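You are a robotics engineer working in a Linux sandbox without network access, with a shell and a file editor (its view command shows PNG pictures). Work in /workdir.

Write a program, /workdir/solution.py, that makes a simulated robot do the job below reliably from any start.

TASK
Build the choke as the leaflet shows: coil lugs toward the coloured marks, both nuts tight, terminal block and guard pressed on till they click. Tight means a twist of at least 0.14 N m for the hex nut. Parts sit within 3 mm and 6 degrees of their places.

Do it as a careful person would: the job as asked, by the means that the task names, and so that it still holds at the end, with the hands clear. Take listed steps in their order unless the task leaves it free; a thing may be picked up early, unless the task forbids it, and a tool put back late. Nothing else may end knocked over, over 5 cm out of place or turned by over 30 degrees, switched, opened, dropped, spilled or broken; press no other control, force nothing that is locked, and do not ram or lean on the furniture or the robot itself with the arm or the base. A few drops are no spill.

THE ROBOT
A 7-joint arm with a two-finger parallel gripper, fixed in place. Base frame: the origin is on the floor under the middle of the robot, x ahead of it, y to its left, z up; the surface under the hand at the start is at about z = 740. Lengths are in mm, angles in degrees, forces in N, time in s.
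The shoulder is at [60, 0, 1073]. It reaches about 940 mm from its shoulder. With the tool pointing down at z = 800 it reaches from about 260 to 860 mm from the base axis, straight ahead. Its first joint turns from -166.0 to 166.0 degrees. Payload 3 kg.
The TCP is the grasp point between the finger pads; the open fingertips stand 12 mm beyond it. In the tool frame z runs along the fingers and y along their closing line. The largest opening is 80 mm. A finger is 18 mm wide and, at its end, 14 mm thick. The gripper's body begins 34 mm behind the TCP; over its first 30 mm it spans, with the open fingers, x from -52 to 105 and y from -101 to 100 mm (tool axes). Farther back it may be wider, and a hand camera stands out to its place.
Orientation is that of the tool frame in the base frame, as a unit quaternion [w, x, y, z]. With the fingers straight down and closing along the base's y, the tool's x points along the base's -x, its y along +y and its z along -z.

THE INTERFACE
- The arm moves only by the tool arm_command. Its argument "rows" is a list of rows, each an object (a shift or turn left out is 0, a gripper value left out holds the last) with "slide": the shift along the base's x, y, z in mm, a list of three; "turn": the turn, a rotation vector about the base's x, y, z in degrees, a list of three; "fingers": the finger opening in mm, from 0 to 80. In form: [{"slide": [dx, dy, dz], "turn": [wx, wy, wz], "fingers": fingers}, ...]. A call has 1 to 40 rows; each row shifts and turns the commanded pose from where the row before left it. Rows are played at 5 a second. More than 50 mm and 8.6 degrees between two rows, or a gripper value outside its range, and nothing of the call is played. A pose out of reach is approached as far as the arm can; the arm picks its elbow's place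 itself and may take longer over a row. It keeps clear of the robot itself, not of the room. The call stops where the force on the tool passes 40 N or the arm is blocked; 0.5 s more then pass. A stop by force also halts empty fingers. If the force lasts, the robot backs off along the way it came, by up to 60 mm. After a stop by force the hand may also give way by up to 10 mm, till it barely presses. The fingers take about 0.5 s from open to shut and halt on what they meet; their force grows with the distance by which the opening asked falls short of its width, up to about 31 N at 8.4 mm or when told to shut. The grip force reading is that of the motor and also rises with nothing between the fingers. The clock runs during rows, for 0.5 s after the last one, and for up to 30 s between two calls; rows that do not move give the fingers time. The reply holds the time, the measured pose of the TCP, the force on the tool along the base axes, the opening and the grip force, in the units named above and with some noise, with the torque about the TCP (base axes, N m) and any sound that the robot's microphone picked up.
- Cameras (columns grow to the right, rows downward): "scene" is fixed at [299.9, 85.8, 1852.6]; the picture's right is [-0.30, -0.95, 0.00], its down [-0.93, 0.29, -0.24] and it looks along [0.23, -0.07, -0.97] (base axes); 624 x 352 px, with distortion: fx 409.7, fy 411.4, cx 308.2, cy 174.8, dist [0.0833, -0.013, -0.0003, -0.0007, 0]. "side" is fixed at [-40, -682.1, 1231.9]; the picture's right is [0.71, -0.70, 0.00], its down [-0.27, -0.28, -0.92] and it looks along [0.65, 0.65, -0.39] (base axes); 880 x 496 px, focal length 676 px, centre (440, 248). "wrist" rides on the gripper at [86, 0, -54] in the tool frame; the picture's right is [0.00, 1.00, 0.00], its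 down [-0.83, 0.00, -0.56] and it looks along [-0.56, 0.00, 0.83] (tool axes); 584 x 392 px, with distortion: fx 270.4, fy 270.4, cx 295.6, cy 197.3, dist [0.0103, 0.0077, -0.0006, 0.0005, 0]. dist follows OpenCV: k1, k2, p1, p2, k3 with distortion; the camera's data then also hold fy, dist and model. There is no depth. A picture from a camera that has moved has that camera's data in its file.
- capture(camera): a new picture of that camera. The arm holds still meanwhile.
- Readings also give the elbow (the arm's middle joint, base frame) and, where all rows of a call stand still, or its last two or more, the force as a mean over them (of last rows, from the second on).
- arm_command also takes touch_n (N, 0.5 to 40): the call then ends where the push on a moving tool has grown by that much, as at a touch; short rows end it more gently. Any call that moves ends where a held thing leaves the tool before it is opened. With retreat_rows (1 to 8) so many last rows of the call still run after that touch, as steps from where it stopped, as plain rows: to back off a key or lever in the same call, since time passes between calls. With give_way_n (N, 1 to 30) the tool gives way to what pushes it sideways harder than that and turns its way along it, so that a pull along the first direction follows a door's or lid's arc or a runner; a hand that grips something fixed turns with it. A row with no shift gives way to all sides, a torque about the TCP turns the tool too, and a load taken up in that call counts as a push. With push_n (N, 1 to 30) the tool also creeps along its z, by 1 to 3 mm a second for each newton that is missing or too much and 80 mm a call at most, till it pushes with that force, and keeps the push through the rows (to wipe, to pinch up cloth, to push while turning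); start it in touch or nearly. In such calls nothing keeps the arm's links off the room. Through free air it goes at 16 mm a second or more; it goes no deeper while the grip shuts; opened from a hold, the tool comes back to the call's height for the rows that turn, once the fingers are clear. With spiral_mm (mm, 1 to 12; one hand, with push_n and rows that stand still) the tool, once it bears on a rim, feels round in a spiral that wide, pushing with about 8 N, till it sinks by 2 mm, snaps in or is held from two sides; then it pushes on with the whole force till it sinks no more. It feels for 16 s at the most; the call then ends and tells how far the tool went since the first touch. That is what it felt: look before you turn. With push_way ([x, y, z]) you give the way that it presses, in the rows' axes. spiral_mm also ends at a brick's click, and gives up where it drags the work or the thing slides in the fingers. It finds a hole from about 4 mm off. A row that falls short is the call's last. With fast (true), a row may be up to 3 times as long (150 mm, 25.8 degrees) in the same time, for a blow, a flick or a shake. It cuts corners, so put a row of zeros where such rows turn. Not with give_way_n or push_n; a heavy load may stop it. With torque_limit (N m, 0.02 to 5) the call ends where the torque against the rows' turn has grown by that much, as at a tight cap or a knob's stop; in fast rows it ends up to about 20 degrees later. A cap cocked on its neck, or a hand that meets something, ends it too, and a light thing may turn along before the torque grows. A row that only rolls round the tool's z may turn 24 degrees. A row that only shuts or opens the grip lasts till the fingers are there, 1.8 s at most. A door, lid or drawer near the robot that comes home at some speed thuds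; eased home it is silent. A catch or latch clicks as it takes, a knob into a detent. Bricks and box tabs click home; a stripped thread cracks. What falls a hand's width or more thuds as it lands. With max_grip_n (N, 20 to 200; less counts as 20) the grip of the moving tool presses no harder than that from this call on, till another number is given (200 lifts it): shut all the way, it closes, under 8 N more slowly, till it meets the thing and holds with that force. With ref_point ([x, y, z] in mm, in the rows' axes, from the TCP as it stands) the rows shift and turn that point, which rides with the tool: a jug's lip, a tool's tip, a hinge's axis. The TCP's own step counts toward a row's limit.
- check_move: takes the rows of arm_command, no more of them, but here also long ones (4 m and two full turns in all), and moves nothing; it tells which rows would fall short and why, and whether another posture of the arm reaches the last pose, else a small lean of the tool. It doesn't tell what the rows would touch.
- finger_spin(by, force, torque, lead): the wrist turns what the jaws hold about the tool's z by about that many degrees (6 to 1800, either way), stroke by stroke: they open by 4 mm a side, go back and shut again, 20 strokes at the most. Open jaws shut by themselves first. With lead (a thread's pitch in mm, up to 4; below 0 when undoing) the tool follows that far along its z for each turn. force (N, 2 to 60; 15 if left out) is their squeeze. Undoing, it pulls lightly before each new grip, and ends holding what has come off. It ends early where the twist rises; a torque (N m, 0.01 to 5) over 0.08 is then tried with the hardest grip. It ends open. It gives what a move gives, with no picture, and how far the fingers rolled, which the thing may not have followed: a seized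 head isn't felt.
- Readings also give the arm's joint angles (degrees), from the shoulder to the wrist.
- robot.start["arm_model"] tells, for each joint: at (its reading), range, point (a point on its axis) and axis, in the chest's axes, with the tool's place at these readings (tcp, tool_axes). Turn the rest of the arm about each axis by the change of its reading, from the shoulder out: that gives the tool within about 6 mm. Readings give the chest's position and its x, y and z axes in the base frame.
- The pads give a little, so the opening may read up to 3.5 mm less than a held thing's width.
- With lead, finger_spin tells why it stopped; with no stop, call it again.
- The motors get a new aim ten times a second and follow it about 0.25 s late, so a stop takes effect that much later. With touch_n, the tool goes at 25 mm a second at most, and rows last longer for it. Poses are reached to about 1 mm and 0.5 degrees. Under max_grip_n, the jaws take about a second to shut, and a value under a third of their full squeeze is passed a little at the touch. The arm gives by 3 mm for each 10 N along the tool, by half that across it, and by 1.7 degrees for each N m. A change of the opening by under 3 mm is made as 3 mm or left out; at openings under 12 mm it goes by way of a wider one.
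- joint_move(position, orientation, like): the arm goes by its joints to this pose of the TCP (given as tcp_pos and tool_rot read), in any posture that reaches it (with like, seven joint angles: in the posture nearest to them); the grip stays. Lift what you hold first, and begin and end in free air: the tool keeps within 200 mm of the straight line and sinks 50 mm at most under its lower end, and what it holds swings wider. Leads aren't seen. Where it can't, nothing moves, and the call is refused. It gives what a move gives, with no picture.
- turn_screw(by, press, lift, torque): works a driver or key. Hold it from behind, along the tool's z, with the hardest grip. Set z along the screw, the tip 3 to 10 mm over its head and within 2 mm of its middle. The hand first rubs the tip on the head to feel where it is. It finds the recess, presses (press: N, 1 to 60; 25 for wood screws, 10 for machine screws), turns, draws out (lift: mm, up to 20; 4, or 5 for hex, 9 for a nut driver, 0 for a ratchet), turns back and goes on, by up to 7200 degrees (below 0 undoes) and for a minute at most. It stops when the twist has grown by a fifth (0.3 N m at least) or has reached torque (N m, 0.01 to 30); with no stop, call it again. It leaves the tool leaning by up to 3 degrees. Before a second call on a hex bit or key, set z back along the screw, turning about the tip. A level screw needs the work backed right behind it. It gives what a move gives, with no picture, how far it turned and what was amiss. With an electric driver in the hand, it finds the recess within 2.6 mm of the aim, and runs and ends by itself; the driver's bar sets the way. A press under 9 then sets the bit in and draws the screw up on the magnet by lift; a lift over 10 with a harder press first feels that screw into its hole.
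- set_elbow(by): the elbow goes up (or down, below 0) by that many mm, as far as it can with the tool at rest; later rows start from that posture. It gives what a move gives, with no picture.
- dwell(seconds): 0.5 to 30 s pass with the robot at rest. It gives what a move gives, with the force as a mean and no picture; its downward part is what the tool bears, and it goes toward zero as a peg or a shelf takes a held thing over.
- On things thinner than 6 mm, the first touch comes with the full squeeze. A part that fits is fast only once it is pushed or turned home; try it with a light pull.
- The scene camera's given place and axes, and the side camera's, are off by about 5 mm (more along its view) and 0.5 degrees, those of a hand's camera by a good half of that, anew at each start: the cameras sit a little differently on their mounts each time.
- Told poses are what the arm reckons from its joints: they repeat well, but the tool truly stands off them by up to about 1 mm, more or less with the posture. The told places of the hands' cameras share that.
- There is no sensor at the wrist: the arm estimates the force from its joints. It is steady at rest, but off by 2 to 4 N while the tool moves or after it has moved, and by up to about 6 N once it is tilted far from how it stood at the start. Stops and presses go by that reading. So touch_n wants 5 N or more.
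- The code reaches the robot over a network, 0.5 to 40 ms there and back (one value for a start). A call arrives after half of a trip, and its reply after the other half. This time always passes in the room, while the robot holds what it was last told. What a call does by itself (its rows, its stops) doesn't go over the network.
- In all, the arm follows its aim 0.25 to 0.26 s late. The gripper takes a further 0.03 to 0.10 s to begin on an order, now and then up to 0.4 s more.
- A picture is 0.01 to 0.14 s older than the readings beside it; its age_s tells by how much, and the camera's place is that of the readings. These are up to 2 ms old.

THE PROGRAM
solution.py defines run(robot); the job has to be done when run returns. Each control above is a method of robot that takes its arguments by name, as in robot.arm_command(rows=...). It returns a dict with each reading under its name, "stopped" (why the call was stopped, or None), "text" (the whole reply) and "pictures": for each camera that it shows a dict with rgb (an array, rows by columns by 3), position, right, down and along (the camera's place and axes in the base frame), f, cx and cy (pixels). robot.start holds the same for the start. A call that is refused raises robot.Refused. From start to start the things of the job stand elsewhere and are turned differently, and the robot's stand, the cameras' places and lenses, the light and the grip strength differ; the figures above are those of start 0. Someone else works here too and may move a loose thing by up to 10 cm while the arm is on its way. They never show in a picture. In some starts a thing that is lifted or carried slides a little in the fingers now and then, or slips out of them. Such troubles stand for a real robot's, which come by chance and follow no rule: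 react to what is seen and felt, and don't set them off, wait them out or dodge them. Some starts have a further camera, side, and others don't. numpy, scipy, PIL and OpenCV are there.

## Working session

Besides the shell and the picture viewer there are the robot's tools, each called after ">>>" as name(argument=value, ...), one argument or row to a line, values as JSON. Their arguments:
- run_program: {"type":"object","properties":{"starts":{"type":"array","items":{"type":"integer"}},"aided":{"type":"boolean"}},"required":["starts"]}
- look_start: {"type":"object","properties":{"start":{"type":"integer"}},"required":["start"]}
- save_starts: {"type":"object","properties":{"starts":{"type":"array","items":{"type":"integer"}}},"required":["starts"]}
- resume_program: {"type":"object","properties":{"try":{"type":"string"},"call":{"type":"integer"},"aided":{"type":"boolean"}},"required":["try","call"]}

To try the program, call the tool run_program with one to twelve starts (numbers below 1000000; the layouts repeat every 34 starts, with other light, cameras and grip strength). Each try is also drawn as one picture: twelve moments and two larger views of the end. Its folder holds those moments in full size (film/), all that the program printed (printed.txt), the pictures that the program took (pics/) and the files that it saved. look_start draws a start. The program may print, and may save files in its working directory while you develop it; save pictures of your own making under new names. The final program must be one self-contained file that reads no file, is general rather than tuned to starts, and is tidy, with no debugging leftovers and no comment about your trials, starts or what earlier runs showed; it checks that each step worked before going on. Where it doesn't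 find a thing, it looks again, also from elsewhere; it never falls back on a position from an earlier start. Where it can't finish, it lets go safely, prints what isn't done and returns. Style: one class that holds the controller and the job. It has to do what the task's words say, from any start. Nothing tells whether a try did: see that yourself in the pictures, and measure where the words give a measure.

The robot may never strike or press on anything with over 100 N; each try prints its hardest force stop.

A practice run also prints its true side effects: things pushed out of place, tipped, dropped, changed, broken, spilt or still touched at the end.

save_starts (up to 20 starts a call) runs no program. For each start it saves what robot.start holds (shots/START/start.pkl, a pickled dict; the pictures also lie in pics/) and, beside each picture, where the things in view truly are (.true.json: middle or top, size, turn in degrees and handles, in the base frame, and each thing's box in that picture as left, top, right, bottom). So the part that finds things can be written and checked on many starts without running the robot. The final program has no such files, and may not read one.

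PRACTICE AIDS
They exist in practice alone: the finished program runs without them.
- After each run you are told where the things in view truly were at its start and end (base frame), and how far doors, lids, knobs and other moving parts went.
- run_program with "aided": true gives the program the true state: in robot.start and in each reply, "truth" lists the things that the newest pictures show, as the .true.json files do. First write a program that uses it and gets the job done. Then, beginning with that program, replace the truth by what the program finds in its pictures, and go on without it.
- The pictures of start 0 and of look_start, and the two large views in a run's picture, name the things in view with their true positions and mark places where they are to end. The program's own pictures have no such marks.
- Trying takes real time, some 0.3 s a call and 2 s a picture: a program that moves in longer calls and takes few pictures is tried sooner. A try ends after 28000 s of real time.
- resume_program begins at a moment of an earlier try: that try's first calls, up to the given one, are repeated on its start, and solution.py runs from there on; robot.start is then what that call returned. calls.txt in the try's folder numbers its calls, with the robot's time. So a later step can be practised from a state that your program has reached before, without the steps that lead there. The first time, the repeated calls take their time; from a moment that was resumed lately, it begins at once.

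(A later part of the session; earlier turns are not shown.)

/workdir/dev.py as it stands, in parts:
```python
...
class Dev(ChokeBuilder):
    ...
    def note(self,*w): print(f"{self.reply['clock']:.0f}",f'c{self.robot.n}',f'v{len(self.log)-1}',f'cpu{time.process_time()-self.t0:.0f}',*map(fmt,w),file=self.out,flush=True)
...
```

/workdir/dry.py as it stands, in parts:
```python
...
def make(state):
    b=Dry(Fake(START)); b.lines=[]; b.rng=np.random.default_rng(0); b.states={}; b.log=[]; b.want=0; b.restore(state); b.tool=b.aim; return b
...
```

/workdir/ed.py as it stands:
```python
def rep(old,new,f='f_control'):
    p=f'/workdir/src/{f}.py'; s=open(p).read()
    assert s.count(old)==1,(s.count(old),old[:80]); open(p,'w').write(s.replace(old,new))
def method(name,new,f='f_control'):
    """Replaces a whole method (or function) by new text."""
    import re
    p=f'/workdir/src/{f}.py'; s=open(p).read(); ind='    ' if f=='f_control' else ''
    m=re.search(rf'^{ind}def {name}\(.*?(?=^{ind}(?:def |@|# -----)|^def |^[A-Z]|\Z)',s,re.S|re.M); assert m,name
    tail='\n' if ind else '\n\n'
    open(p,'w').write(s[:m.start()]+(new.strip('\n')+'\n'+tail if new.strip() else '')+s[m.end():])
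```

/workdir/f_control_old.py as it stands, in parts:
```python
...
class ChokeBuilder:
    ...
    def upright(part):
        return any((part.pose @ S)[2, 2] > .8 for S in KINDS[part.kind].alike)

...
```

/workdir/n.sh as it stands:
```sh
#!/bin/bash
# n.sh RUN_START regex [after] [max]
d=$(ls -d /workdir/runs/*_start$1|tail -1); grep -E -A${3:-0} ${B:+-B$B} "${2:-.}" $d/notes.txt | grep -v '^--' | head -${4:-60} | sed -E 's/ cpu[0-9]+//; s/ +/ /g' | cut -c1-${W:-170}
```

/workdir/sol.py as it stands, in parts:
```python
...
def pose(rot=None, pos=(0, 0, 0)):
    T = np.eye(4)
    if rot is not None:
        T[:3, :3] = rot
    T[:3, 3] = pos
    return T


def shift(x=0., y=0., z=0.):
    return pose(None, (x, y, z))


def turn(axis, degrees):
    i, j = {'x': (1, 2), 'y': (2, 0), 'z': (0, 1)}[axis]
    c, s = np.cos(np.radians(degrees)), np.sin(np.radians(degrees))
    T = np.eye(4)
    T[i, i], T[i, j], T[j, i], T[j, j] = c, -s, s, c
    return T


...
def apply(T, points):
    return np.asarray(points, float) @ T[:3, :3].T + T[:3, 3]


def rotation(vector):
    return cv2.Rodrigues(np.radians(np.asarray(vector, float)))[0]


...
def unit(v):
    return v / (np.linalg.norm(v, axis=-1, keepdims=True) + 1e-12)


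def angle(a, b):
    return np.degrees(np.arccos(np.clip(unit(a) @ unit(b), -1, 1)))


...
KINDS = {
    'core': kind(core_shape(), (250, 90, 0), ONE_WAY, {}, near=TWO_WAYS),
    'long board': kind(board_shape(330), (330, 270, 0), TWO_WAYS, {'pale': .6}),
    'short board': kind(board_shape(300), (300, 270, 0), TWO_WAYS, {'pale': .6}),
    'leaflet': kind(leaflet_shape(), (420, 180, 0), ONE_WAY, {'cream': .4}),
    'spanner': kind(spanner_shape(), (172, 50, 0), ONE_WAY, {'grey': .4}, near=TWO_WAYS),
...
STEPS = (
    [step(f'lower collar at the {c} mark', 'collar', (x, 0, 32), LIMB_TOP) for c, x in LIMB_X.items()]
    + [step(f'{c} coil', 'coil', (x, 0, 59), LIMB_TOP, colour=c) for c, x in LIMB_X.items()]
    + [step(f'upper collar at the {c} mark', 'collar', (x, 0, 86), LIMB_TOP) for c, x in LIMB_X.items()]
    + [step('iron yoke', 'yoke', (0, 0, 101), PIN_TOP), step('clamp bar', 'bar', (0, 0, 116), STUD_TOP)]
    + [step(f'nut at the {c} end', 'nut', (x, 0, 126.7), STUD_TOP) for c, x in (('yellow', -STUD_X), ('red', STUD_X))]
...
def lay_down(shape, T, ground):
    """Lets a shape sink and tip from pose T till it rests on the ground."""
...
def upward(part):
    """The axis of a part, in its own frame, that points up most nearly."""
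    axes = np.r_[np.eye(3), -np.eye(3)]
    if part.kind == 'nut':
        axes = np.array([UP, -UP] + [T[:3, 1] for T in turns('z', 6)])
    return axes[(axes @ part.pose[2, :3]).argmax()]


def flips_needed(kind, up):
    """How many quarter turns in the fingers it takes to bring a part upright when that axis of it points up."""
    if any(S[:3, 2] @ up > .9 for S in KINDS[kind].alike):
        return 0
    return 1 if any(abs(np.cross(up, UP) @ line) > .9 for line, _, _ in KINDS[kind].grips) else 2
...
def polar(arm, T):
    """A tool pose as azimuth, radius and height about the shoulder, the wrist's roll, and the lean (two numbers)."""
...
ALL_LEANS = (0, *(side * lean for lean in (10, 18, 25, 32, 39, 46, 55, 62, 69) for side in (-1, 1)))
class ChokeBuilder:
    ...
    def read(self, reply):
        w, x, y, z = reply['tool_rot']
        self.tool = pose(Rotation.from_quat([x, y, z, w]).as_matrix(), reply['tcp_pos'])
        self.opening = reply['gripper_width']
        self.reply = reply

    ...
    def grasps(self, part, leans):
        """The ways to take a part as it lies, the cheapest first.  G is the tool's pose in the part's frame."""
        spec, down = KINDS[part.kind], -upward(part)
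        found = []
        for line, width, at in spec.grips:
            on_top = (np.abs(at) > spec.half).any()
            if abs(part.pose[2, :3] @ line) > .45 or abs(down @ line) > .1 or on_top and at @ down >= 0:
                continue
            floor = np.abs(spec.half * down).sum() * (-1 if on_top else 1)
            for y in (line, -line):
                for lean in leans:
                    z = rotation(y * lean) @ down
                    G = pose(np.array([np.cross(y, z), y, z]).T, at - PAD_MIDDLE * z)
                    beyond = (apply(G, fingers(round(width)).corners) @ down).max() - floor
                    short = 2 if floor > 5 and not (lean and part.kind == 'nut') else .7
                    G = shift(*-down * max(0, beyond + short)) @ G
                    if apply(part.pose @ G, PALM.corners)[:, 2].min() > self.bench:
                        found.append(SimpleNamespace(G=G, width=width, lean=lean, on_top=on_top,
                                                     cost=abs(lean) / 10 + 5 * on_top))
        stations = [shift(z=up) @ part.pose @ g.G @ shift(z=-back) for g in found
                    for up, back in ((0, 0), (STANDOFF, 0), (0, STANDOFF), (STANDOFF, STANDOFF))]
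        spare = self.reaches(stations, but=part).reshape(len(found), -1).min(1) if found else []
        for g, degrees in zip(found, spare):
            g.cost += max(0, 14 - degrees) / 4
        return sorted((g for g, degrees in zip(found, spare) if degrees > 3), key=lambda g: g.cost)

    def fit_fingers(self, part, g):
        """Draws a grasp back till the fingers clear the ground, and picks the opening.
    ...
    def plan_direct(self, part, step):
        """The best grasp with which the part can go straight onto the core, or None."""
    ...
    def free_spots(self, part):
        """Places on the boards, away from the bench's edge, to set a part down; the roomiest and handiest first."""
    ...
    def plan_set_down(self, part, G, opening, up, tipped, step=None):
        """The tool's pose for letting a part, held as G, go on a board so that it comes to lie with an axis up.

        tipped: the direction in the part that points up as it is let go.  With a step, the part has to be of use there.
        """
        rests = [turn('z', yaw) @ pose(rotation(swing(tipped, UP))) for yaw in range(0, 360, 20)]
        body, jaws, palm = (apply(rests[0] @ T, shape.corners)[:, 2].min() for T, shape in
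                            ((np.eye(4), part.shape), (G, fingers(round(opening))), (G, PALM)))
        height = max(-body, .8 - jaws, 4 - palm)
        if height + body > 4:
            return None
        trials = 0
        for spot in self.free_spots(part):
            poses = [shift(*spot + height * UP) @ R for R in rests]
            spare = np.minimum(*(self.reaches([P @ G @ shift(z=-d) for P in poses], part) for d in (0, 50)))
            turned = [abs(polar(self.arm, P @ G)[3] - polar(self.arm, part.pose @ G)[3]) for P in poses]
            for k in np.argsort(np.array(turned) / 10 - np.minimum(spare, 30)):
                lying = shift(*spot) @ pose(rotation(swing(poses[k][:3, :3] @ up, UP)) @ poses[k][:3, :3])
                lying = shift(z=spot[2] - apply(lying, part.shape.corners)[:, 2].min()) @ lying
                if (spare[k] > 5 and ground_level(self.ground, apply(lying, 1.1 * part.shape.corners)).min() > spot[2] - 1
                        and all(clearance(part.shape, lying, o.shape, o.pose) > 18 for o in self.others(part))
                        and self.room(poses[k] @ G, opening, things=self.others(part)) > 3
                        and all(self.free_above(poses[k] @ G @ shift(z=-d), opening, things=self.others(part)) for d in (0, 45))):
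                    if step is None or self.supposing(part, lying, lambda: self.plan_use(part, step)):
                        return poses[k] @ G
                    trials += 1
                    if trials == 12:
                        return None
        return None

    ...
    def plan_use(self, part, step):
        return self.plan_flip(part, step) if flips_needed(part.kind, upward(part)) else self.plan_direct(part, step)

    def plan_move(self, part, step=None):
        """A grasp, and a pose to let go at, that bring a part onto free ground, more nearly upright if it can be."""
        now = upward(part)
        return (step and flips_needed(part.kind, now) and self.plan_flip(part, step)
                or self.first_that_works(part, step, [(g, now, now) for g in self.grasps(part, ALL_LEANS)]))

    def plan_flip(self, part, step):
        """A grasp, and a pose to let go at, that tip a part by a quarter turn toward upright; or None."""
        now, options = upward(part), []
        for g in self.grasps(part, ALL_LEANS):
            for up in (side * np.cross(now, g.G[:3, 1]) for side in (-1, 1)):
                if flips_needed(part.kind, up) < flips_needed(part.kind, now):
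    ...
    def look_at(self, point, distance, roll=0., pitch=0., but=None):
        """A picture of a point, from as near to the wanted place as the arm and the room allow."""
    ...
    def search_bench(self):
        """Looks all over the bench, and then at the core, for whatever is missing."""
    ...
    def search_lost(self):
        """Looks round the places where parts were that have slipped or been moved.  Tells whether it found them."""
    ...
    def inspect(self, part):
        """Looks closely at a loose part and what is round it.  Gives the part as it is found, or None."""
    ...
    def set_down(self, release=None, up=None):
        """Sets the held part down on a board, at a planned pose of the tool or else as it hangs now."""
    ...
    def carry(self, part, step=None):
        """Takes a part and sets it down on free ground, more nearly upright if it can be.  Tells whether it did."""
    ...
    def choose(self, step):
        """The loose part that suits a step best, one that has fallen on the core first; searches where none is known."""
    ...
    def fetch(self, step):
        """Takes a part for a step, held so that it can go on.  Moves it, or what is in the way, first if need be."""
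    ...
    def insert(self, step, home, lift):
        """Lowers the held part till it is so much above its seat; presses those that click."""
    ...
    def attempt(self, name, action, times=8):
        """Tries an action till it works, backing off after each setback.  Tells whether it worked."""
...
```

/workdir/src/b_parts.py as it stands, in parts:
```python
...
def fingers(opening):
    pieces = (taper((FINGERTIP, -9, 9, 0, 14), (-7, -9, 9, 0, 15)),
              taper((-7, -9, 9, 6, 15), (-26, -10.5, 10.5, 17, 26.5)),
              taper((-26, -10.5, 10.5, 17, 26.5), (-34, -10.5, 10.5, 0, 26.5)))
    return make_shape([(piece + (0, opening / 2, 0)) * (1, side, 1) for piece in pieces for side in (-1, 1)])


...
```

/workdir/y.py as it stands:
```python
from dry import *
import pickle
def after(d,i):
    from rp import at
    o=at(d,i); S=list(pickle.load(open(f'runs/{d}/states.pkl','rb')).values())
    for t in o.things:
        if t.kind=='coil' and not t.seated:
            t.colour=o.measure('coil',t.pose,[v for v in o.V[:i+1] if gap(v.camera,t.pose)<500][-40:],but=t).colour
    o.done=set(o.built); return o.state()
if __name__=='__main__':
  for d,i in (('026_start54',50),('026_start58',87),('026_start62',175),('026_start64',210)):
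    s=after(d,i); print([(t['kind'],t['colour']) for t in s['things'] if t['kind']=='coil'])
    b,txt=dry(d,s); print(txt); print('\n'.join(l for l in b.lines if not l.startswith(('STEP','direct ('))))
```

```bash
cd /workdir && cat /tmp/bash_jobs.1000/ed227aba2cd2/stdout | tail -30; kill -INT -- -$(cat /tmp/bash_jobs.1000/ed227aba2cd2/pid); sleep 2; tail -60 /tmp/bash_jobs.1000/ed227aba2cd2/stderr | grep 'File' | sed 's/.*line/line/' | tr '\n' ';'; cat /tmp/bash_jobs.1000/ed227aba2cd2/stdout | tail -40
```

```text
import glob,re
s=''.join(open(f).read() for f in sorted(glob.glob('/workdir/src/*.py')))
open('/workdir/sol.py','w').write(s)
open('/workdir/final.py','w').write(''.join(l for l in s.splitlines(True) if not re.match(r'\s*self\.note',l)))
compile(open('/workdir/final.py').read(),'final','exec')
line 2105, in do;line 1808, in fetch;line 1824, in make_way;line 1761, in slide;line 1331, in plan_slide;line 1321, in takeable;line 1218, in supposing;line 1321, in <lambda>;line 1229, in plan_move;line 1248, in first_that_works;line 1207, in plan_set_down;line 1218, in supposing;line 1207, in <lambda>;line 1223, in plan_use;line 1242, in plan_flip;line 1248, in first_that_works;line 1198, in plan_set_down;line 1198, in <genexpr>;line 1061, in reaches;line 833, in postures;line 1756, in cross;import glob,re
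s=''.join(open(f).read() for f in sorted(glob.glob('/workdir/src/*.py')))
open('/workdir/sol.py','w').write(s)
open('/workdir/final.py','w').write(''.join(l for l in s.splitlines(True) if not re.match(r'\s*self\.note',l)))
compile(open('/workdir/final.py').read(),'final','exec')
[('coil', 'green'), ('coil', 'red'), ('coil', 'yellow')]
026_start54: cpu 13 motion 464s setbacks 0 coil(48,32) coil(48,32) coil(48,10) block(32,18)
direct None
move coil (48 32 62 [-0.  1. -0.] [-14.95 590.47 795.86  84.95  29.88  -2.64])
direct None
move coil (48 32 62 [-0. -0.  1.] [-13.12 592.43 794.99  83.12  29.78  -3.59])
direct None
move coil (48 10 62 [0. 0. 1.] [-13.63 592.35 787.89 -16.37   2.82   9.59])
direct None
move block (32 18 46 [0. 0. 1.] [ -7.68 561.73 764.13   7.68  -2.41  17.84])
[('coil', 'red'), ('coil', 'yellow'), ('coil', 'green')]
026_start58: cpu 12 motion 369s setbacks 0 coil(59,10) nut(15,-10)
direct None
move coil (59 10 73 [0. 0. 1.] [ 72.26 640.05 799.77 -92.26  71.94  -2.84])
direct None
move nut (15 -10 29 [0. 0. 1.] [ 67.03 552.64 762.16 122.97   8.39   5.44])
[('coil', 'yellow'), ('coil', 'green'), ('coil', 'red')]
```

```bash
cd /workdir && export OMP_NUM_THREADS=1 OPENBLAS_NUM_THREADS=1; cat > x.py <<'E'
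from y import *
import time
s=after('026_start62',175); b=make(s); st=STEPS[-2]
part=[o for o in b.things if o.kind=='block'][0]
spot=b.free_spots(part)[0]
for name,lie in (('side',turn('x',90)),('end',turn('y',90)),('down',turn('x',180))):
    part.pose=lay_down(part.shape,shift(*spot)@shift(z=30)@lie,b.ground); now=upward(part)
    print(name,now,flips_needed('block',now),part.pose[:3,3])
    G=b.grasps(part,ALL_LEANS); print(' grasps',sorted({(g.width,abs(g.lean)) for g in G if b.fit_fingers(part,g)}))
    t=time.process_time(); g=b.plan_flip(part,None); print(' flip',g and (g.width,g.lean,g.up,polar(b.arm,g.release)),time.process_time()-t)
E
timeout 200 python x.py
```

```text
side [0. 1. 0.] 2 [429.97 419.01 763.95]
 grasps [(24, 0), (24, 10), (24, 18), (24, 25), (24, 32), (24, 39), (24, 46)]
 flip (24, 46, array([-1., -0., -0.]), array([ 48.1 , 555.88, 808.61, 121.9 ,  37.35,  23.25])) 0.17249196700000002
end [-1. -0. -0.] 1 [429.97 419.01 792.95]
 grasps [(24, 0), (24, 10), (24, 46), (24, 55), (24, 62), (32, 39), (32, 46), (32, 55), (32, 62), (32, 69)]
 flip None 0.2572527889999998
down [-0. -0. -1.] 2 [429.97 419.01 764.95]
 grasps [(32, 0), (32, 10), (32, 18), (32, 25), (32, 32), (32, 39), (32, 46), (32, 55)]
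 flip (32, 46, array([-1., -0., -0.]), array([ 47.8 , 565.58, 795.11, 132.2 ,  32.6 ,  29.55])) 0.14267205399999927
```

```bash
cd /workdir && cat > x.py <<'E'
from ed import *
method('plan_flip',''); method('first_that_works','')
method('plan_use','''
    def is_of_use(self, part, step):
        """Whether a part can go straight onto the core, or at least be tipped toward upright."""
        if not flips_needed(part.kind, upward(part)):
            return bool(self.plan_direct(part, step))
        return any(self.fit_fingers(part, g) for g in flips(part, self.grasps(part, ALL_LEANS), 56))
''')
rep("lambda: self.plan_use(part, step)","lambda: self.is_of_use(part, step)")
method('plan_move','''
    def plan_move(self, part, step=None):
        """A grasp, and a pose to let go at, that bring a part onto free ground, more nearly upright if it can be."""
        grasps = self.grasps(part, ALL_LEANS)
        for options in (flips(part, grasps, 75) if step else [], grasps):
            for g in islice((g for g in options if self.fit_fingers(part, g)), 12):
                g.release = self.plan_set_down(part, g.G, g.width + 8, g.up, g.tipped, step)
                if g.release is not None:
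                    return g
        return None
''')
rep('''            floor = np.abs(spec.half * down).sum() * (-1 if on_top else 1)
''','''            floor = np.abs(spec.half * down).sum() * (-1 if on_top else 1)
''')
rep('''                    beyond = (apply(G, fingers(round(width)).corners) @ down).max() - floor
                    short = 2 if floor > 5 and not (lean and part.kind == 'nut') else .7
                    G = shift(*-down * max(0, beyond + short)) @ G
''','''                    G = drawn_back(G, width, down, floor - (2 if floor > 5 and not (lean and part.kind == 'nut') else .7))
''')
rep('''                        found.append(SimpleNamespace(G=G, width=width, lean=lean, on_top=on_top,
                                                     cost''','''                        found.append(SimpleNamespace(G=G, width=width, lean=lean, on_top=on_top, up=-down, tipped=-down,
                                                     cost''')
s=open('src/d_search.py').read().rstrip('\n')
s+='''


def drawn_back(G, width, down, floor):
    """A grasp, shifted so that the fingers reach no farther than floor in some direction of the part's frame."""
    return shift(*-down * max(0, (apply(G, fingers(round(width)).corners) @ down).max() - floor)) @ G


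def flips(part, grasps, most_lean):
    """Those grasps with which a part can be tipped by a quarter turn toward upright, the cheapest first.

    up: the part's axis that is to end up; tipped: its direction that is up as it is let go, to fall the rest.
    """
    now, found = upward(part), []
    for g in grasps:
        for up in (side * np.cross(now, g.G[:3, 1]) for side in (-1, 1)):
            if flips_needed(part.kind, up) < flips_needed(part.kind, now):
                for tilt in {'nut': (25, 33), 'coil': (0, 15, 28)}.get(part.kind, (0,)):
                    tipped = rotation(unit(np.cross(up, now)) * tilt) @ up
                    lean = angle(g.G[:3, 2], -tipped)
                    if lean < most_lean:
                        G = g.G if tilt else drawn_back(g.G, g.width, -up, np.abs(KINDS[part.kind].half * up).sum())
                        cost = g.cost + max(0, lean - abs(g.lean)) / 10 + tilt / 20
                        found.append(SimpleNamespace(**{**vars(g), 'G': G, 'up': up, 'tipped': tipped, 'cost': cost}))
    return sorted(found, key=lambda g: g.cost)


'''
open('src/d_search.py','w').write(s)
E
python x.py && python mk.py && export OMP_NUM_THREADS=1 OPENBLAS_NUM_THREADS=1 && timeout 300 python y.py
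```

```text
[('coil', 'green'), ('coil', 'red'), ('coil', 'yellow')]
026_start54: cpu 13 motion 464s setbacks 0 coil(48,32) coil(48,32) coil(48,10) block(32,18)
direct None
move coil (48 32 62 [-0.  1. -0.] [-14.95 590.47 795.86  84.95  29.88  -2.64])
direct None
move coil (48 32 62 [-0. -0.  1.] [-13.12 592.43 794.99  83.12  29.78  -3.59])
direct None
move coil (48 10 62 [0. 0. 1.] [-13.63 592.35 787.89 -16.37   2.82   9.59])
direct None
move block (32 18 46 [0. 0. 1.] [ -7.68 561.73 764.13   7.68  -2.41  17.84])
[('coil', 'red'), ('coil', 'yellow'), ('coil', 'green')]
026_start58: cpu 12 motion 369s setbacks 0 coil(59,10) nut(15,-10)
direct None
move coil (59 10 73 [0. 0. 1.] [ 72.26 640.05 799.77 -92.26  71.94  -2.84])
direct None
move nut (15 -10 29 [0. 0. 1.] [ 67.03 552.64 762.16 122.97   8.39   5.44])
[('coil', 'yellow'), ('coil', 'green'), ('coil', 'red')]
026_start62: cpu 14 motion 151s setbacks 0 DRAG block block(24,18) block(24,46) block(32,-46)
direct None
move block None
push block (True [ 64.78 -31.42   0.19   0.08   0.05   0.  ] [ 19.13 585.89 786.16   0.     0.    20.  ])
direct None
move block (24 18 38 [0. 1. 0.] [-11.19 568.59 766.77  71.19 -17.04   5.8 ])
direct None
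move block (24 46 38 [ 1. -0. -0.] [-13.14 572.38 808.58  63.14  39.25 -19.88])
direct None
move block (32 -46 46 [0. 0. 1.] [-12.53 568.07 763.61 112.53 -40.64 -16.86])
[('coil', 'yellow'), ('coil', 'green'), ('coil', 'red')]
026_start64: cpu 3 motion 78s setbacks 2 block(24,46) block(32,-46)
    FAIL terminal guard: search
direct None
move block (24 46 38 [ 1. -0. -0.] [ 10.79 631.43 808.64  39.21  27.82 -34.09])
direct None
move block (32 -46 46 [0. 0. 1.] [ 11.44 630.66 763.67  68.56 -40.96  16.08])
SETBACK search
SETBACK search
```

```bash
cd /workdir && cat >> dev.py <<'E'
def flip_test(robot,plans,**kw):
    """survey, then lay parts in odd ways on purpose, then fetch them as usual. plans: [(step name, [ups])]"""
    def job(b):
        b.attempt('survey',b.survey,3)
        for name,ups in plans:
            st=next(s for s in STEPS if s.name==name); b.note('STEP',name)
            real=sol.flips_needed
            def lay():
                part=b.inspect(b.choose(st))
                for up in ups:
                    now=upward(part); up=np.array(up,float)
                    sol.flips_needed=lambda kind,u: 0 if (u@up>.9 or abs(up[2])<.5 and u@up<-.9) else 1 if u@now>.9 else 2
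                    b.is_of_use=lambda *a: True
                    for _ in range(3):
                        if b.carry(part,st) and not sol.flips_needed(part.kind,upward(part)): break
                    b.note('LAID',part.kind,upward(part),part.pose[:3,3])
                for roll,pitch in ((0,0),(70,15),(-70,-15)): b.look_at(part.pose[:3,3],150,roll,pitch,but=part)
                b.note('LOOKED')
            b.attempt(name,lay,1); sol.flips_needed=real; vars(b).pop('is_of_use',0)
            def act():
                if not b.search_lost(): b.search_bench()
                if not b.held: b.fetch(st)
                b.note('FETCHED'); b.set_down()
            b.attempt(st.name,act,4)
    Dev.run=job; run(robot,**kw)
E
cat > solution.py <<'E'
import sys,os; sys.path.insert(0,'/workdir')
import dev
def run(robot):
    n=int(os.getcwd().split('start')[-1])
    X,Y,D=(1,0,0),(0,1,0),(0,0,-1)
    plans=[[('terminal block',[X,Y]),('terminal guard',[X,D])],[('terminal block',[X,D]),('terminal guard',[X,Y])],[('red coil',[Y,D]),('terminal guard',[X,D])]][n%3]
    dev.flip_test(robot,plans)
E
```

```text
(no output)
```

>>> run_program(
  starts=[0,7,2,3,10,17],
)

```text
start 0: the program ran to its end; ended at 398 s after 205 calls; force stops 0; side effects: none; picture: runs/027_start0/film.png
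truly, at the start (base frame, mm): choke core middle [562.0, -36.0, 808.0], turned -95.0 degrees; insulating collar middle [515.0, 238.0, 752.0], turned -23.0 degrees; insulating collar middle [710.0, -7.0, 744.0], turned -35.0 degrees; choke coil middle [573.0, 368.0, 771.0], turned 147.0 degrees; insulating collar middle [531.0, 163.0, 752.0], turned 11.0 degrees; insulating collar middle [409.0, 324.0, 748.0], turned 14.0 degrees; choke coil middle [749.0, 392.0, 767.0], turned -153.0 degrees; insulating collar middle [425.0, 4.0, 744.0], turned -130.0 degrees; insulating collar middle [699.0, 249.0, 752.0], turned 122.0 degrees; choke coil middle [670.0, -123.0, 763.0], turned 159.0 degrees; iron yoke middle [813.0, -345.0, 751.0], turned 120.0 degrees; clamp bar middle [663.0, -335.0, 755.0], turned -91.0 degrees; hex nut middle [604.0, -331.0, 754.0], turned -14.0 degrees; hex nut middle [596.0, -392.0, 754.0], turned 98.0 degrees; terminal block middle [491.0, -350.0, 760.0], turned 3.0 degrees; terminal guard middle [472.0, -260.0, 755.0], turned -91.0 degrees
truly, at the end (base frame, mm): choke core middle [562.0, -36.0, 808.0], turned -95.0 degrees; insulating collar middle [515.0, 238.0, 752.0], turned -23.0 degrees; insulating collar middle [710.0, -7.0, 744.0], turned -35.0 degrees; choke coil middle [573.0, 368.0, 771.0], turned 147.0 degrees; insulating collar middle [531.0, 163.0, 752.0], turned 11.0 degrees; insulating collar middle [409.0, 324.0, 748.0], turned 14.0 degrees; choke coil middle [749.0, 392.0, 767.0], turned -153.0 degrees; insulating collar middle [425.0, 4.0, 744.0], turned -130.0 degrees; insulating collar middle [699.0, 249.0, 752.0], turned 122.0 degrees; choke coil middle [670.0, -123.0, 763.0], turned 159.0 degrees; iron yoke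 middle [813.0, -345.0, 751.0], turned 120.0 degrees; clamp bar middle [663.0, -335.0, 755.0], turned -91.0 degrees; hex nut middle [604.0, -331.0, 754.0], turned -14.0 degrees; hex nut middle [596.0, -392.0, 754.0], turned 98.0 degrees; terminal block middle [490.0, -420.0, 760.0], turned -160.0 degrees; terminal guard middle [524.0, -301.0, 755.0], turned 20.0 degrees

start 7: the program ran to its end; ended at 1558 s after 832 calls; force stops 0; side effects: none; picture: runs/027_start7/film.png
truly, at the start (base frame, mm): choke core middle [618.0, 66.0, 808.0], turned -90.0 degrees; insulating collar middle [528.0, 448.0, 752.0], turned -20.0 degrees; insulating collar middle [386.0, 180.0, 744.0], turned -121.0 degrees; choke coil middle [673.0, 328.0, 771.0], turned 23.0 degrees; insulating collar middle [389.0, 381.0, 749.0], turned -23.0 degrees; insulating collar middle [728.0, 193.0, 744.0], turned 135.0 degrees; choke coil middle [600.0, 568.0, 763.0], turned -59.0 degrees; insulating collar middle [617.0, 235.0, 752.0], turned -106.0 degrees; insulating collar middle [726.0, 45.0, 744.0], turned -137.0 degrees; choke coil middle [559.0, 362.0, 771.0], turned 52.0 degrees; iron yoke middle [490.0, 86.0, 751.0], turned -127.0 degrees; clamp bar middle [492.0, -441.0, 747.0], turned -164.0 degrees; hex nut middle [615.0, -203.0, 754.0], turned 36.0 degrees; hex nut middle [840.0, -209.0, 746.0], turned 120.0 degrees; terminal block middle [408.0, -44.0, 752.0], turned -7.0 degrees; terminal guard middle [681.0, -237.0, 755.0], turned 103.0 degrees
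truly, at the end (base frame, mm): choke core middle [618.0, 66.0, 808.0], turned -90.0 degrees; insulating collar middle [528.0, 448.0, 752.0], turned -20.0 degrees; insulating collar middle [386.0, 180.0, 744.0], turned -121.0 degrees; choke coil middle [673.0, 328.0, 771.0], turned 23.0 degrees; insulating collar middle [389.0, 381.0, 749.0], turned -23.0 degrees; insulating collar middle [728.0, 193.0, 744.0], turned 135.0 degrees; choke coil middle [600.0, 568.0, 763.0], turned -59.0 degrees; insulating collar middle [617.0, 235.0, 752.0], turned -106.0 degrees; insulating collar middle [726.0, 45.0, 744.0], turned -137.0 degrees; choke coil middle [559.0, 362.0, 771.0], turned 52.0 degrees; iron yoke middle [490.0, 86.0, 751.0], turned -127.0 degrees; clamp bar middle [492.0, -441.0, 747.0], turned -164.0 degrees; hex nut middle [615.0, -203.0, 754.0], turned 36.0 degrees; hex nut middle [840.0, -209.0, 746.0], turned 120.0 degrees; terminal block middle [542.0, -285.0, 760.0], turned 40.0 degrees; terminal guard middle [662.0, -311.0, 793.0], turned 80.0 degrees
terminal guard: no guard could be taken
terminal guard: no guard could be taken
terminal guard: no guard could be taken
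terminal guard: no guard could be taken

start 2: the program ran to its end; ended at 367 s after 179 calls; force stops 0; side effects: none; picture: runs/027_start2/film.png
truly, at the start (base frame, mm): choke core middle [472.0, 408.0, 808.0], turned 128.0 degrees; insulating collar middle [-77.0, 584.0, 744.0], turned 160.0 degrees; insulating collar middle [372.0, 557.0, 750.0], turned 56.0 degrees; choke coil middle [107.0, 434.0, 771.0], turned -177.0 degrees; insulating collar middle [304.0, 371.0, 744.0], turned -118.0 degrees; insulating collar middle [86.0, 576.0, 752.0], turned 19.0 degrees; choke coil middle [147.0, 734.0, 769.0], turned 107.0 degrees; insulating collar middle [245.0, 294.0, 744.0], turned -107.0 degrees; insulating collar middle [257.0, 566.0, 752.0], turned 104.0 degrees; choke coil middle [44.0, 681.0, 763.0], turned -169.0 degrees; iron yoke middle [721.0, 28.0, 757.0], turned 149.0 degrees; clamp bar middle [682.0, 229.0, 755.0], turned -63.0 degrees; hex nut middle [596.0, -103.0, 746.0], turned 64.0 degrees; hex nut middle [355.0, 221.0, 746.0], turned -62.0 degrees; terminal block middle [466.0, 178.0, 760.0], turned -73.0 degrees; terminal guard middle [626.0, 118.0, 755.0], turned -90.0 degrees
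truly, at the end (base frame, mm): choke core middle [472.0, 408.0, 808.0], turned 128.0 degrees; insulating collar middle [-77.0, 584.0, 744.0], turned 160.0 degrees; insulating collar middle [372.0, 557.0, 750.0], turned 56.0 degrees; choke coil middle [107.0, 434.0, 771.0], turned -177.0 degrees; insulating collar middle [304.0, 371.0, 744.0], turned -118.0 degrees; insulating collar middle [86.0, 576.0, 752.0], turned 19.0 degrees; choke coil middle [147.0, 734.0, 769.0], turned 107.0 degrees; insulating collar middle [245.0, 294.0, 744.0], turned -107.0 degrees; insulating collar middle [257.0, 566.0, 752.0], turned 104.0 degrees; choke coil middle [180.0, 505.0, 771.0], turned -100.0 degrees; iron yoke middle [721.0, 28.0, 757.0], turned 149.0 degrees; clamp bar middle [682.0, 229.0, 755.0], turned -63.0 degrees; hex nut middle [596.0, -103.0, 746.0], turned 64.0 degrees; hex nut middle [355.0, 221.0, 746.0], turned -62.0 degrees; terminal block middle [466.0, 178.0, 760.0], turned -73.0 degrees; terminal guard middle [602.0, 140.0, 755.0], turned -80.0 degrees
red coil: the coil is not where it was

start 3: the program ran to its end; ended at 341 s after 188 calls; force stops 0; side effects: none; picture: runs/027_start3/film.png
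truly, at the start (base frame, mm): choke core middle [485.0, 365.0, 808.0], turned -43.0 degrees; insulating collar middle [299.0, 370.0, 744.0], turned 102.0 degrees; insulating collar middle [134.0, 544.0, 752.0], turned -130.0 degrees; choke coil middle [317.0, 688.0, 771.0], turned 137.0 degrees; insulating collar middle [88.0, 618.0, 752.0], turned 162.0 degrees; insulating collar middle [566.0, 546.0, 744.0], turned 17.0 degrees; choke coil middle [260.0, 577.0, 771.0], turned -95.0 degrees; insulating collar middle [412.0, 277.0, 744.0], turned -85.0 degrees; insulating collar middle [596.0, 437.0, 744.0], turned -147.0 degrees; choke coil middle [442.0, 758.0, 763.0], turned 141.0 degrees; iron yoke middle [824.0, -33.0, 756.0], turned 170.0 degrees; clamp bar middle [749.0, 355.0, 747.0], turned 151.0 degrees; hex nut middle [639.0, 222.0, 754.0], turned 62.0 degrees; hex nut middle [817.0, 139.0, 754.0], turned 94.0 degrees; terminal block middle [735.0, 125.0, 760.0], turned -47.0 degrees; terminal guard middle [865.0, 72.0, 753.0], turned -175.0 degrees
truly, at the end (base frame, mm): choke core middle [485.0, 365.0, 808.0], turned -43.0 degrees; insulating collar middle [299.0, 370.0, 744.0], turned 102.0 degrees; insulating collar middle [134.0, 544.0, 752.0], turned -130.0 degrees; choke coil middle [317.0, 688.0, 771.0], turned 137.0 degrees; insulating collar middle [88.0, 618.0, 752.0], turned 162.0 degrees; insulating collar middle [566.0, 546.0, 744.0], turned 17.0 degrees; choke coil middle [260.0, 577.0, 771.0], turned -95.0 degrees; insulating collar middle [412.0, 277.0, 744.0], turned -85.0 degrees; insulating collar middle [596.0, 437.0, 744.0], turned -147.0 degrees; choke coil middle [442.0, 758.0, 763.0], turned 141.0 degrees; iron yoke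 middle [824.0, -33.0, 756.0], turned 170.0 degrees; clamp bar middle [749.0, 355.0, 747.0], turned 151.0 degrees; hex nut middle [639.0, 222.0, 754.0], turned 62.0 degrees; hex nut middle [817.0, 139.0, 754.0], turned 94.0 degrees; terminal block middle [720.0, 129.0, 760.0], turned -58.0 degrees; terminal guard middle [762.0, 244.0, 755.0], turned -160.0 degrees
terminal block: the block slipped out of the fingers
terminal guard: the guard slipped out of the fingers

start 10: the program ran to its end; ended at 442 s after 231 calls; force stops 0; side effects: none; picture: runs/027_start10/film.png
truly, at the start (base frame, mm): choke core middle [481.0, 379.0, 808.0], turned 130.0 degrees; insulating collar middle [404.0, 688.0, 744.0], turned -166.0 degrees; insulating collar middle [32.0, 583.0, 744.0], turned 52.0 degrees; choke coil middle [205.0, 648.0, 771.0], turned 73.0 degrees; insulating collar middle [164.0, 478.0, 752.0], turned -45.0 degrees; insulating collar middle [356.0, 312.0, 744.0], turned -145.0 degrees; choke coil middle [235.0, 774.0, 768.0], turned 53.0 degrees; insulating collar middle [253.0, 440.0, 752.0], turned 90.0 degrees; insulating collar middle [603.0, 434.0, 744.0], turned 46.0 degrees; choke coil middle [452.0, 567.0, 768.0], turned 28.0 degrees; iron yoke middle [678.0, 186.0, 759.0], turned -45.0 degrees; clamp bar middle [834.0, 232.0, 753.0], turned 83.0 degrees; hex nut middle [675.0, 236.0, 754.0], turned -122.0 degrees; hex nut middle [645.0, 395.0, 746.0], turned -132.0 degrees; terminal block middle [644.0, 62.0, 760.0], turned -17.0 degrees; terminal guard middle [719.0, -64.0, 753.0], turned -175.0 degrees
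truly, at the end (base frame, mm): choke core middle [481.0, 379.0, 808.0], turned 130.0 degrees; insulating collar middle [404.0, 688.0, 744.0], turned -166.0 degrees; insulating collar middle [32.0, 583.0, 744.0], turned 52.0 degrees; choke coil middle [205.0, 648.0, 771.0], turned 73.0 degrees; insulating collar middle [164.0, 478.0, 752.0], turned -45.0 degrees; insulating collar middle [356.0, 312.0, 744.0], turned -145.0 degrees; choke coil middle [235.0, 774.0, 768.0], turned 53.0 degrees; insulating collar middle [253.0, 440.0, 752.0], turned 90.0 degrees; insulating collar middle [603.0, 434.0, 744.0], turned 46.0 degrees; choke coil middle [453.0, 567.0, 768.0], turned 28.0 degrees; iron yoke middle [678.0, 186.0, 759.0], turned -45.0 degrees; clamp bar middle [834.0, 232.0, 753.0], turned 83.0 degrees; hex nut middle [675.0, 236.0, 754.0], turned -122.0 degrees; hex nut middle [645.0, 395.0, 746.0], turned -132.0 degrees; terminal block middle [637.0, 81.0, 760.0], turned 120.0 degrees; terminal guard middle [285.0, 560.0, 755.0], turned 160.0 degrees

start 17: the program ran to its end; ended at 335 s after 171 calls; force stops 0; side effects: none; picture: runs/027_start17/film.png
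truly, at the start (base frame, mm): choke core middle [334.0, 434.0, 808.0], turned -46.0 degrees; insulating collar middle [-83.0, 702.0, 744.0], turned 118.0 degrees; insulating collar middle [206.0, 623.0, 752.0], turned -43.0 degrees; choke coil middle [311.0, 590.0, 766.0], turned 39.0 degrees; insulating collar middle [-16.0, 581.0, 752.0], turned -96.0 degrees; insulating collar middle [254.0, 751.0, 744.0], turned 59.0 degrees; choke coil middle [63.0, 641.0, 771.0], turned -138.0 degrees; insulating collar middle [174.0, 428.0, 744.0], turned 56.0 degrees; insulating collar middle [165.0, 801.0, 749.0], turned 89.0 degrees; choke coil middle [303.0, 344.0, 763.0], turned -137.0 degrees; iron yoke middle [571.0, 414.0, 751.0], turned 134.0 degrees; clamp bar middle [633.0, 47.0, 753.0], turned 19.0 degrees; hex nut middle [591.0, 149.0, 754.0], turned 56.0 degrees; hex nut middle [307.0, 239.0, 746.0], turned 81.0 degrees; terminal block middle [531.0, 304.0, 760.0], turned -41.0 degrees; terminal guard middle [233.0, 288.0, 747.0], turned -42.0 degrees
truly, at the end (base frame, mm): choke core middle [334.0, 434.0, 808.0], turned -46.0 degrees; insulating collar middle [-83.0, 702.0, 744.0], turned 118.0 degrees; insulating collar middle [206.0, 623.0, 752.0], turned -43.0 degrees; choke coil middle [311.0, 590.0, 766.0], turned 39.0 degrees; insulating collar middle [-16.0, 581.0, 752.0], turned -96.0 degrees; insulating collar middle [254.0, 751.0, 744.0], turned 59.0 degrees; choke coil middle [63.0, 641.0, 771.0], turned -138.0 degrees; insulating collar middle [174.0, 428.0, 744.0], turned 56.0 degrees; insulating collar middle [165.0, 801.0, 749.0], turned 89.0 degrees; choke coil middle [495.0, 195.0, 771.0], turned -160.0 degrees; iron yoke middle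 [571.0, 414.0, 751.0], turned 134.0 degrees; clamp bar middle [633.0, 47.0, 753.0], turned 19.0 degrees; hex nut middle [591.0, 149.0, 754.0], turned 56.0 degrees; hex nut middle [307.0, 239.0, 746.0], turned 81.0 degrees; terminal block middle [531.0, 304.0, 760.0], turned -41.0 degrees; terminal guard middle [70.0, 544.0, 755.0], turned 40.0 degrees
red coil: the coil slipped out of the fingers
```

```bash
cd /workdir && export OMP_NUM_THREADS=1 OPENBLAS_NUM_THREADS=1; for s in 0 10 2 17 3; do echo == $s; W=110 ./n.sh $s 'LAID|LOOKED|FETCHED|SETBACK|move |grip|resync|push' 0 40; done; echo == 7;  W=150 ./n.sh 7 'STEP terminal guard' 40 40 | grep -v posture
```

```text
== 0
70 c35 v16 move block (32 46 46 [ 1. -0. -0.] [-45.12 598.08 795.12 65.12 39.92 -18.51])
80 c41 v17 grip 31.70 31.30
92 c47 v17 LAID block [1. 0. 0.] [ 490.68 -421. 792.96]
92 c47 v17 move block (24 -46 38 [ 0. -1. 0.] [-42.74 599.06 766.12 82.74 -43.65 5.56])
103 c53 v18 grip 24.80 31.30
116 c59 v18 LAID block [-0. -1. -0.] [ 490.92 -421.22 763.96]
130 c65 v21 LOOKED
144 c71 v24 move block (24 46 38 [-1. 0. -0.] [-44.71 605.13 808.62 54.71 35.91 -25.42])
155 c77 v25 grip 24.80 31.10
182 c89 v28 move block (32 -46 46 [-0. 0. 1.] [-44.1 603.18 763.64 64.1 -39.58 19.22])
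196 c95 v29 grip 31.70 31.10
223 c109 v31 grip 31.30 31.30
224 c110 v31 FETCHED
235 c117 v32 move guard (33 46 47 [-1. -0. 0.] [-32.77 562.33 795.07 192.77 -9.73 42.91])
245 c123 v33 grip 32.80 30.70
262 c130 v33 LAID guard [-1. -0. -0.] [ 522.66 -299.58 792.91]
262 c130 v33 move guard (33 46 47 [-1. -0. -0.] [-32.93 555.36 795. 12.93 -10.3 44.83])
275 c136 v34 grip 33.10 31.20
284 c142 v34 move guard (33 46 47 [-1. -0. -0.] [-32.93 555.36 795. 12.93 -10.3 44.83])
293 c148 v35 grip 33.10 30.70
302 c154 v35 move guard (33 46 47 [-1. -0. -0.] [-32.93 555.36 795. 12.93 -10.3 44.83])
311 c160 v36 grip 33.10 30.60
320 c166 v36 LAID guard [-1. -0. -0.] [ 523.02 -302.13 792.91]
324 c168 v36 resync [-1.42 -1.63 -1.17 0.15 -0.1 -0.04]
333 c172 v39 LOOKED
346 c178 v42 move guard (33 -46 47 [-0. 0. 1.] [-32.81 554.51 763.65 52.81 -35.05 26.6 ])
363 c185 v43 grip 32.80 31.20
389 c199 v45 grip 32.40 31.00
390 c200 v45 FETCHED
== 10
74 c35 v16 move block (32 46 46 [-1. -0. 0.] [ 7.12 588.19 795.12 132.88 32.24 29.94])
83 c41 v17 grip 31.70 35.80
97 c47 v17 LAID block [-1. -0. -0.] [636.57 80.21 792.96]
97 c47 v17 move block (24 0 38 [-1. -0. -0.] [ 7.47 584.93 809.46 42.53 -0. -0. ])
107 c53 v18 grip 24.40 36.30
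116 c59 v18 move block (24 0 38 [-1. -0. -0.] [ 7.47 584.93 809.46 42.53 -0. -0. ])
124 c65 v19 grip 24.40 35.60
133 c71 v19 move block (24 0 38 [-1. -0. -0.] [ 7.47 584.93 809.46 42.53 -0. -0. ])
141 c77 v20 grip 24.40 35.90
151 c83 v20 LAID block [-1. -0. -0.] [636.65 80.27 792.96]
163 c89 v23 LOOKED
177 c95 v26 move block (32 -46 46 [-0. 0. 1.] [ 8.02 580.78 763.65 111.98 -40.8 -16.47])
192 c102 v27 grip 31.70 36.30
223 c118 v29 grip 31.40 36.40
225 c119 v29 FETCHED
237 c126 v30 move guard (33 -18 47 [-1. 0. 0.] [ 68.27 595.92 793.82 151.73 -34.1 -63.41])
245 c132 v31 grip 32.30 35.50
264 c139 v31 LAID guard [-1. -0. -0.] [287.21 560.35 792.9 ]
264 c139 v31 move guard (33 46 47 [-1. -0. -0.] [ 68.03 602.15 794.98 131.97 -34.2 -30.76])
272 c145 v32 grip 33.00 36.00
282 c151 v32 move guard (33 -46 47 [-1. -0. -0.] [ 67.73 605.04 794.98 132.27 34.04 30.94])
294 c157 v33 grip 33.00 35.40
303 c163 v33 move guard (33 -46 47 [-1. -0. -0.] [ 67.73 605.04 794.98 132.27 34.04 30.94])
312 c169 v34 grip 33.00 36.10
322 c175 v34 LAID guard [-1. -0. -0.] [287.26 560.05 792.9 ]
336 c181 v37 LOOKED
350 c187 v40 move guard (33 -46 47 [-1. -0. -0.] [ 67.73 605.04 794.98 132.27 34.04 30.94])
366 c193 v41 grip 33.00 35.50
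392 c205 v44 move guard (33 -46 47 [-0. 0. 1.] [ 68.08 603.52 763.63 91.92 -43.98 -1.48])
407 c211 v45 grip 33.00 36.00
433 c225 v47 grip 32.30 36.10
435 c226 v47 FETCHED
== 2
71 c34 v16 move coil (48 25 62 [-0. -1. -0.] [ 74.65 517.21 789.87 75.35 35.8 -9.36])
82 c40 v17 grip 48.00 42.30
94 c46 v17 LAID coil [-0. -1. -0.] [184.34 505.34 773.04]
94 c46 v17 move coil (48 25 62 [-0. -0. -1.] [ 75.26 518.71 772.21 74.74 35.69 -9.74])
97 c48 v18 SETBACK the coil is not where it was
152 c62 v25 move coil (48 -32 62 [0. 0. 1.] [ 75.6 521.34 795. 94.4 -29.91 -2.3 ])
171 c68 v26 grip 48.00 41.60
197 c82 v28 grip 58.70 41.80
199 c83 v28 FETCHED
214 c90 v29 move guard (33 46 47 [ 1. -0. -0.] [ 13.56 559.4 795.09 86.44 43.92 -2.73])
225 c97 v30 grip 32.60 41.50
237 c103 v30 LAID guard [1. 0. 0.] [602.32 140.1 792.93]
237 c103 v30 move guard (33 -46 47 [1. 0. 0.] [ 14.29 559.89 795.01 85.71 45.87 -3.44])
244 c109 v31 grip 33.00 41.40
256 c116 v31 move guard (33 -46 47 [1. 0. 0.] [ 14.29 559.89 795.01 85.71 45.87 -3.44])
264 c122 v32 grip 33.00 41.70
273 c128 v32 move guard (33 -46 47 [1. 0. 0.] [ 14.29 559.89 795.01 85.71 45.87 -3.44])
282 c134 v33 grip 33.00 42.10
291 c140 v33 LAID guard [1. 0. 0.] [602.44 139.9 792.93]
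305 c146 v35 resync [ 0.47 -1.86 -1.1 0.28 0.22 -0.01]
305 c146 v36 LOOKED
319 c153 v39 move guard (33 -46 47 [-0. 0. 1.] [ 14.72 560.23 763.66 85.28 -43.85 3.62])
331 c159 v40 grip 32.90 42.00
357 c173 v42 grip 32.30 42.30
359 c174 v42 FETCHED
== 17
68 c35 v16 move coil (59 0 73 [0. 0. 1.] [ 24.01 486.06 790.94 -4.01 0. -0. ])
79 c41 v17 grip 58.80 34.60
91 c47 v17 move coil (48 -32 62 [0. 1. 0.] [ 25.21 477.84 790.07 84.79 -29.88 2.72])
96 c49 v18 move coil (48 32 62 [-0. -1. -0.] [ 21.88 476.13 790.07 88.12 29.98 -0.98])
103 c51 v19 move coil (48 -32 62 [0. 1. 0.] [ 25.21 477.84 790.07 84.79 -29.88 2.72])
116 c57 v20 grip 48.10 34.10
118 c58 v20 SETBACK the coil slipped out of the fingers
160 c76 v26 grip 58.80 34.00
161 c77 v26 FETCHED
173 c84 v27 move guard (33 46 47 [ 1. -0. -0.] [ 87.92 539.88 795.07 72.08 41.87 -13.53])
183 c90 v28 grip 32.50 34.30
198 c96 v28 LAID guard [1. 0. 0.] [ 70.28 542.01 792.91]
198 c96 v28 move guard (33 -46 47 [1. 0. 0.] [ 88.63 542.12 795. 71.37 43.59 -14.7 ])
206 c102 v29 grip 33.00 34.40
216 c108 v29 move guard (33 -46 47 [1. 0. 0.] [ 88.63 542.12 795. 71.37 43.59 -14.7 ])
225 c114 v30 grip 33.00 33.50
234 c120 v30 move guard (33 -46 47 [1. 0. 0.] [ 88.63 542.12 795. 71.37 43.59 -14.7 ])
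244 c126 v31 grip 33.00 34.10
253 c132 v31 LAID guard [1. 0. 0.] [ 70.61 542.45 792.91]
267 c138 v34 LOOKED
282 c145 v37 move guard (33 -46 47 [-0. 0. 1.] [ 89.02 541.44 763.65 130.98 -33.22 -28.86])
297 c151 v38 grip 33.00 34.10
326 c165 v40 grip 32.20 33.60
328 c166 v40 FETCHED
== 3
74 c35 v16 move block (32 46 46 [ 1. -0. -0.] [ 10.23 673.18 795.13 109.77 41.41 14.88])
86 c41 v17 grip 31.60 36.30
98 c47 v17 LAID block [1. 0. 0.] [718.03 127.9 792.97]
98 c47 v17 move block (24 0 38 [1. 0. 0.] [ 10.61 671.57 809.47 19.39 -0. -0. ])
109 c53 v18 grip 24.50 35.80
118 c59 v18 move block (24 0 38 [1. 0. 0.] [ 10.61 671.57 809.47 19.39 -0. -0. ])
126 c65 v19 grip 24.50 36.50
135 c71 v19 move block (24 0 38 [1. 0. 0.] [ 10.61 671.57 809.47 19.39 -0. -0. ])
143 c77 v20 grip 24.50 35.90
152 c83 v20 LAID block [1. 0. 0.] [716.89 127.63 792.97]
164 c89 v23 LOOKED
178 c95 v25 resync [-1.97 1.39 -0.41 0.22 0.07 0.09]
178 c95 v26 move block (32 -46 46 [-0. 0. 1.] [ 11.19 669.25 763.66 108.81 -41.65 -14.19])
192 c101 v27 grip 31.60 35.80
222 c117 v29 grip 31.60 35.40
224 c118 v29 SETBACK the block slipped out of the fingers
264 c139 v36 grip 31.30 35.90
265 c140 v36 FETCHED
278 c147 v37 move guard (33 -32 47 [-1. 0. 0.] [ 18.45 740.85 794.51 -98.45 57.37 -8.53])
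285 c153 v38 grip 32.50 35.40
287 c154 v38 SETBACK the guard slipped out of the fingers
304 c162 v42 move guard (33 -10 47 [0. 0. 1.] [ 19.17 741.78 763.25 0.83 0.14 -10. ])
311 c168 v43 grip 32.50 36.00
332 c182 v45 grip 32.50 36.30
334 c183 v45 FETCHED
== 7
240 c128 v31 STEP terminal guard
244 c130 v32 inspect guard None [-0.16 0.23 0.75 -0.46 -0.1 0.04] 0.75 ((1.00 0.38) (1.00 0.38))
244 c130 v32 move guard (33 46 47 [ 1. -0. -0.] [-27.99 680.63 795.06 107.99 41.85 13.59])
250 c132 v33 before grasp [-0.1 -0.34 -0.45 0.09 0.23 -0.07] 0.73
255 c136 v33 grip 32.60 32.00
267 c142 v33 LAID guard [1. 0. 0.] [ 662.46 -309.37 792.91]
267 c142 v33 move guard (33 -46 47 [1. 0. 0.] [-27.41 678.46 794.99 107.41 43.89 13.77])
269 c144 v34 before grasp [0.01 0.07 0.03 1.06 0.12 0.09] 0.86
275 c148 v34 grip 33.10 31.60
286 c155 v34 move guard (33 -46 47 [1. 0. 0.] [-27.41 678.46 794.99 107.41 43.89 13.77])
289 c157 v35 before grasp [ 0.32 0.26 -0.25 0.31 0.12 0.08] 0.86
294 c161 v35 grip 33.10 32.30
303 c167 v35 move guard (33 -46 47 [1. 0. 0.] [-27.41 678.46 794.99 107.41 43.89 13.77])
306 c169 v36 before grasp [-0.07 0.27 -0.17 -0.46 0.15 0.09] 0.86
311 c173 v36 grip 33.10 31.90
320 c179 v36 LAID guard [1. 0. 0.] [ 662.38 -310.94 792.91]
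334 c185 v39 LOOKED
338 c187 v40 inspect guard None [-0.08 -0.22 0.84 -0.37 0.17 0.07] 0.78 ((0.00 0.40) (-0.00 0.40) (1.00 0.19))
343 c190 v41 inspect guard None [ -0.08 -0.06 -0.02 0.03 179.94 0.26] 0.75 ((-0.00 0.75) (0.00 0.75))
348 c192 v42 inspect guard None [-0.01 -0.04 0. 0.03 -0.04 -0. ] 0.75 ((-0.00 1.03) (-0.00 1.03))
348 c192 v42 direct None
348 c192 v42 move guard (33 -46 47 [-1. -0. -0.] [-27.41 678.46 794.99 107.41 43.89 13.77])
356 c194 v43 before grasp [ 0.02 0.07 0.05 0.3 -0.11 0.04] 0.69
362 c198 v43 grip 33.10 32.30
370 c203 v43 stop stopped in row 6: changed by as much as was asked [ 662.1 -313.2 795.2] (0.40 -1.30 0.50) [ -40. 59. 4. 71. 37. 78. -135.]
378 c207 v44 inspect guard None [ 0. -0.08 -0.63 0.07 0.02 -0.04] 0.79 ((-0.00 0.40) (-0.00 0.40) (1.00 0.12))
383 c210 v45 inspect guard None [-0.18 0.24 0.13 -0.16 -0.05 -0.03] 0.74 ((0.00 0.74) (0.00 0.74))
388 c212 v46 inspect guard None [ 0.1 -0.1 0.02 -0.01 -0.02 -0.01] 0.73 ((0.00 0.99) (0.00 0.99))
388 c212 v46 direct None
388 c212 v46 move guard (33 -46 47 [-1. -0. -0.] [-27.41 678.46 794.99 107.41 43.89 13.77])
396 c214 v47 before grasp [ 0.12 0.03 0.14 0.26 -0.07 0.02] 0.71
401 c218 v47 grip 33.10 31.00
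417 c227 v48 inspect guard None [ 0.09 -0.08 -0.54 0.11 0.15 -0.07] 0.79 ((-0.00 0.40) (-0.00 0.40) (-0.00 0.17))
422 c230 v49 inspect guard None [-0.03 0.1 0.09 -0.22 -0.1 0.02] 0.74 ((-0.00 0.74) (-0.00 0.73))
```

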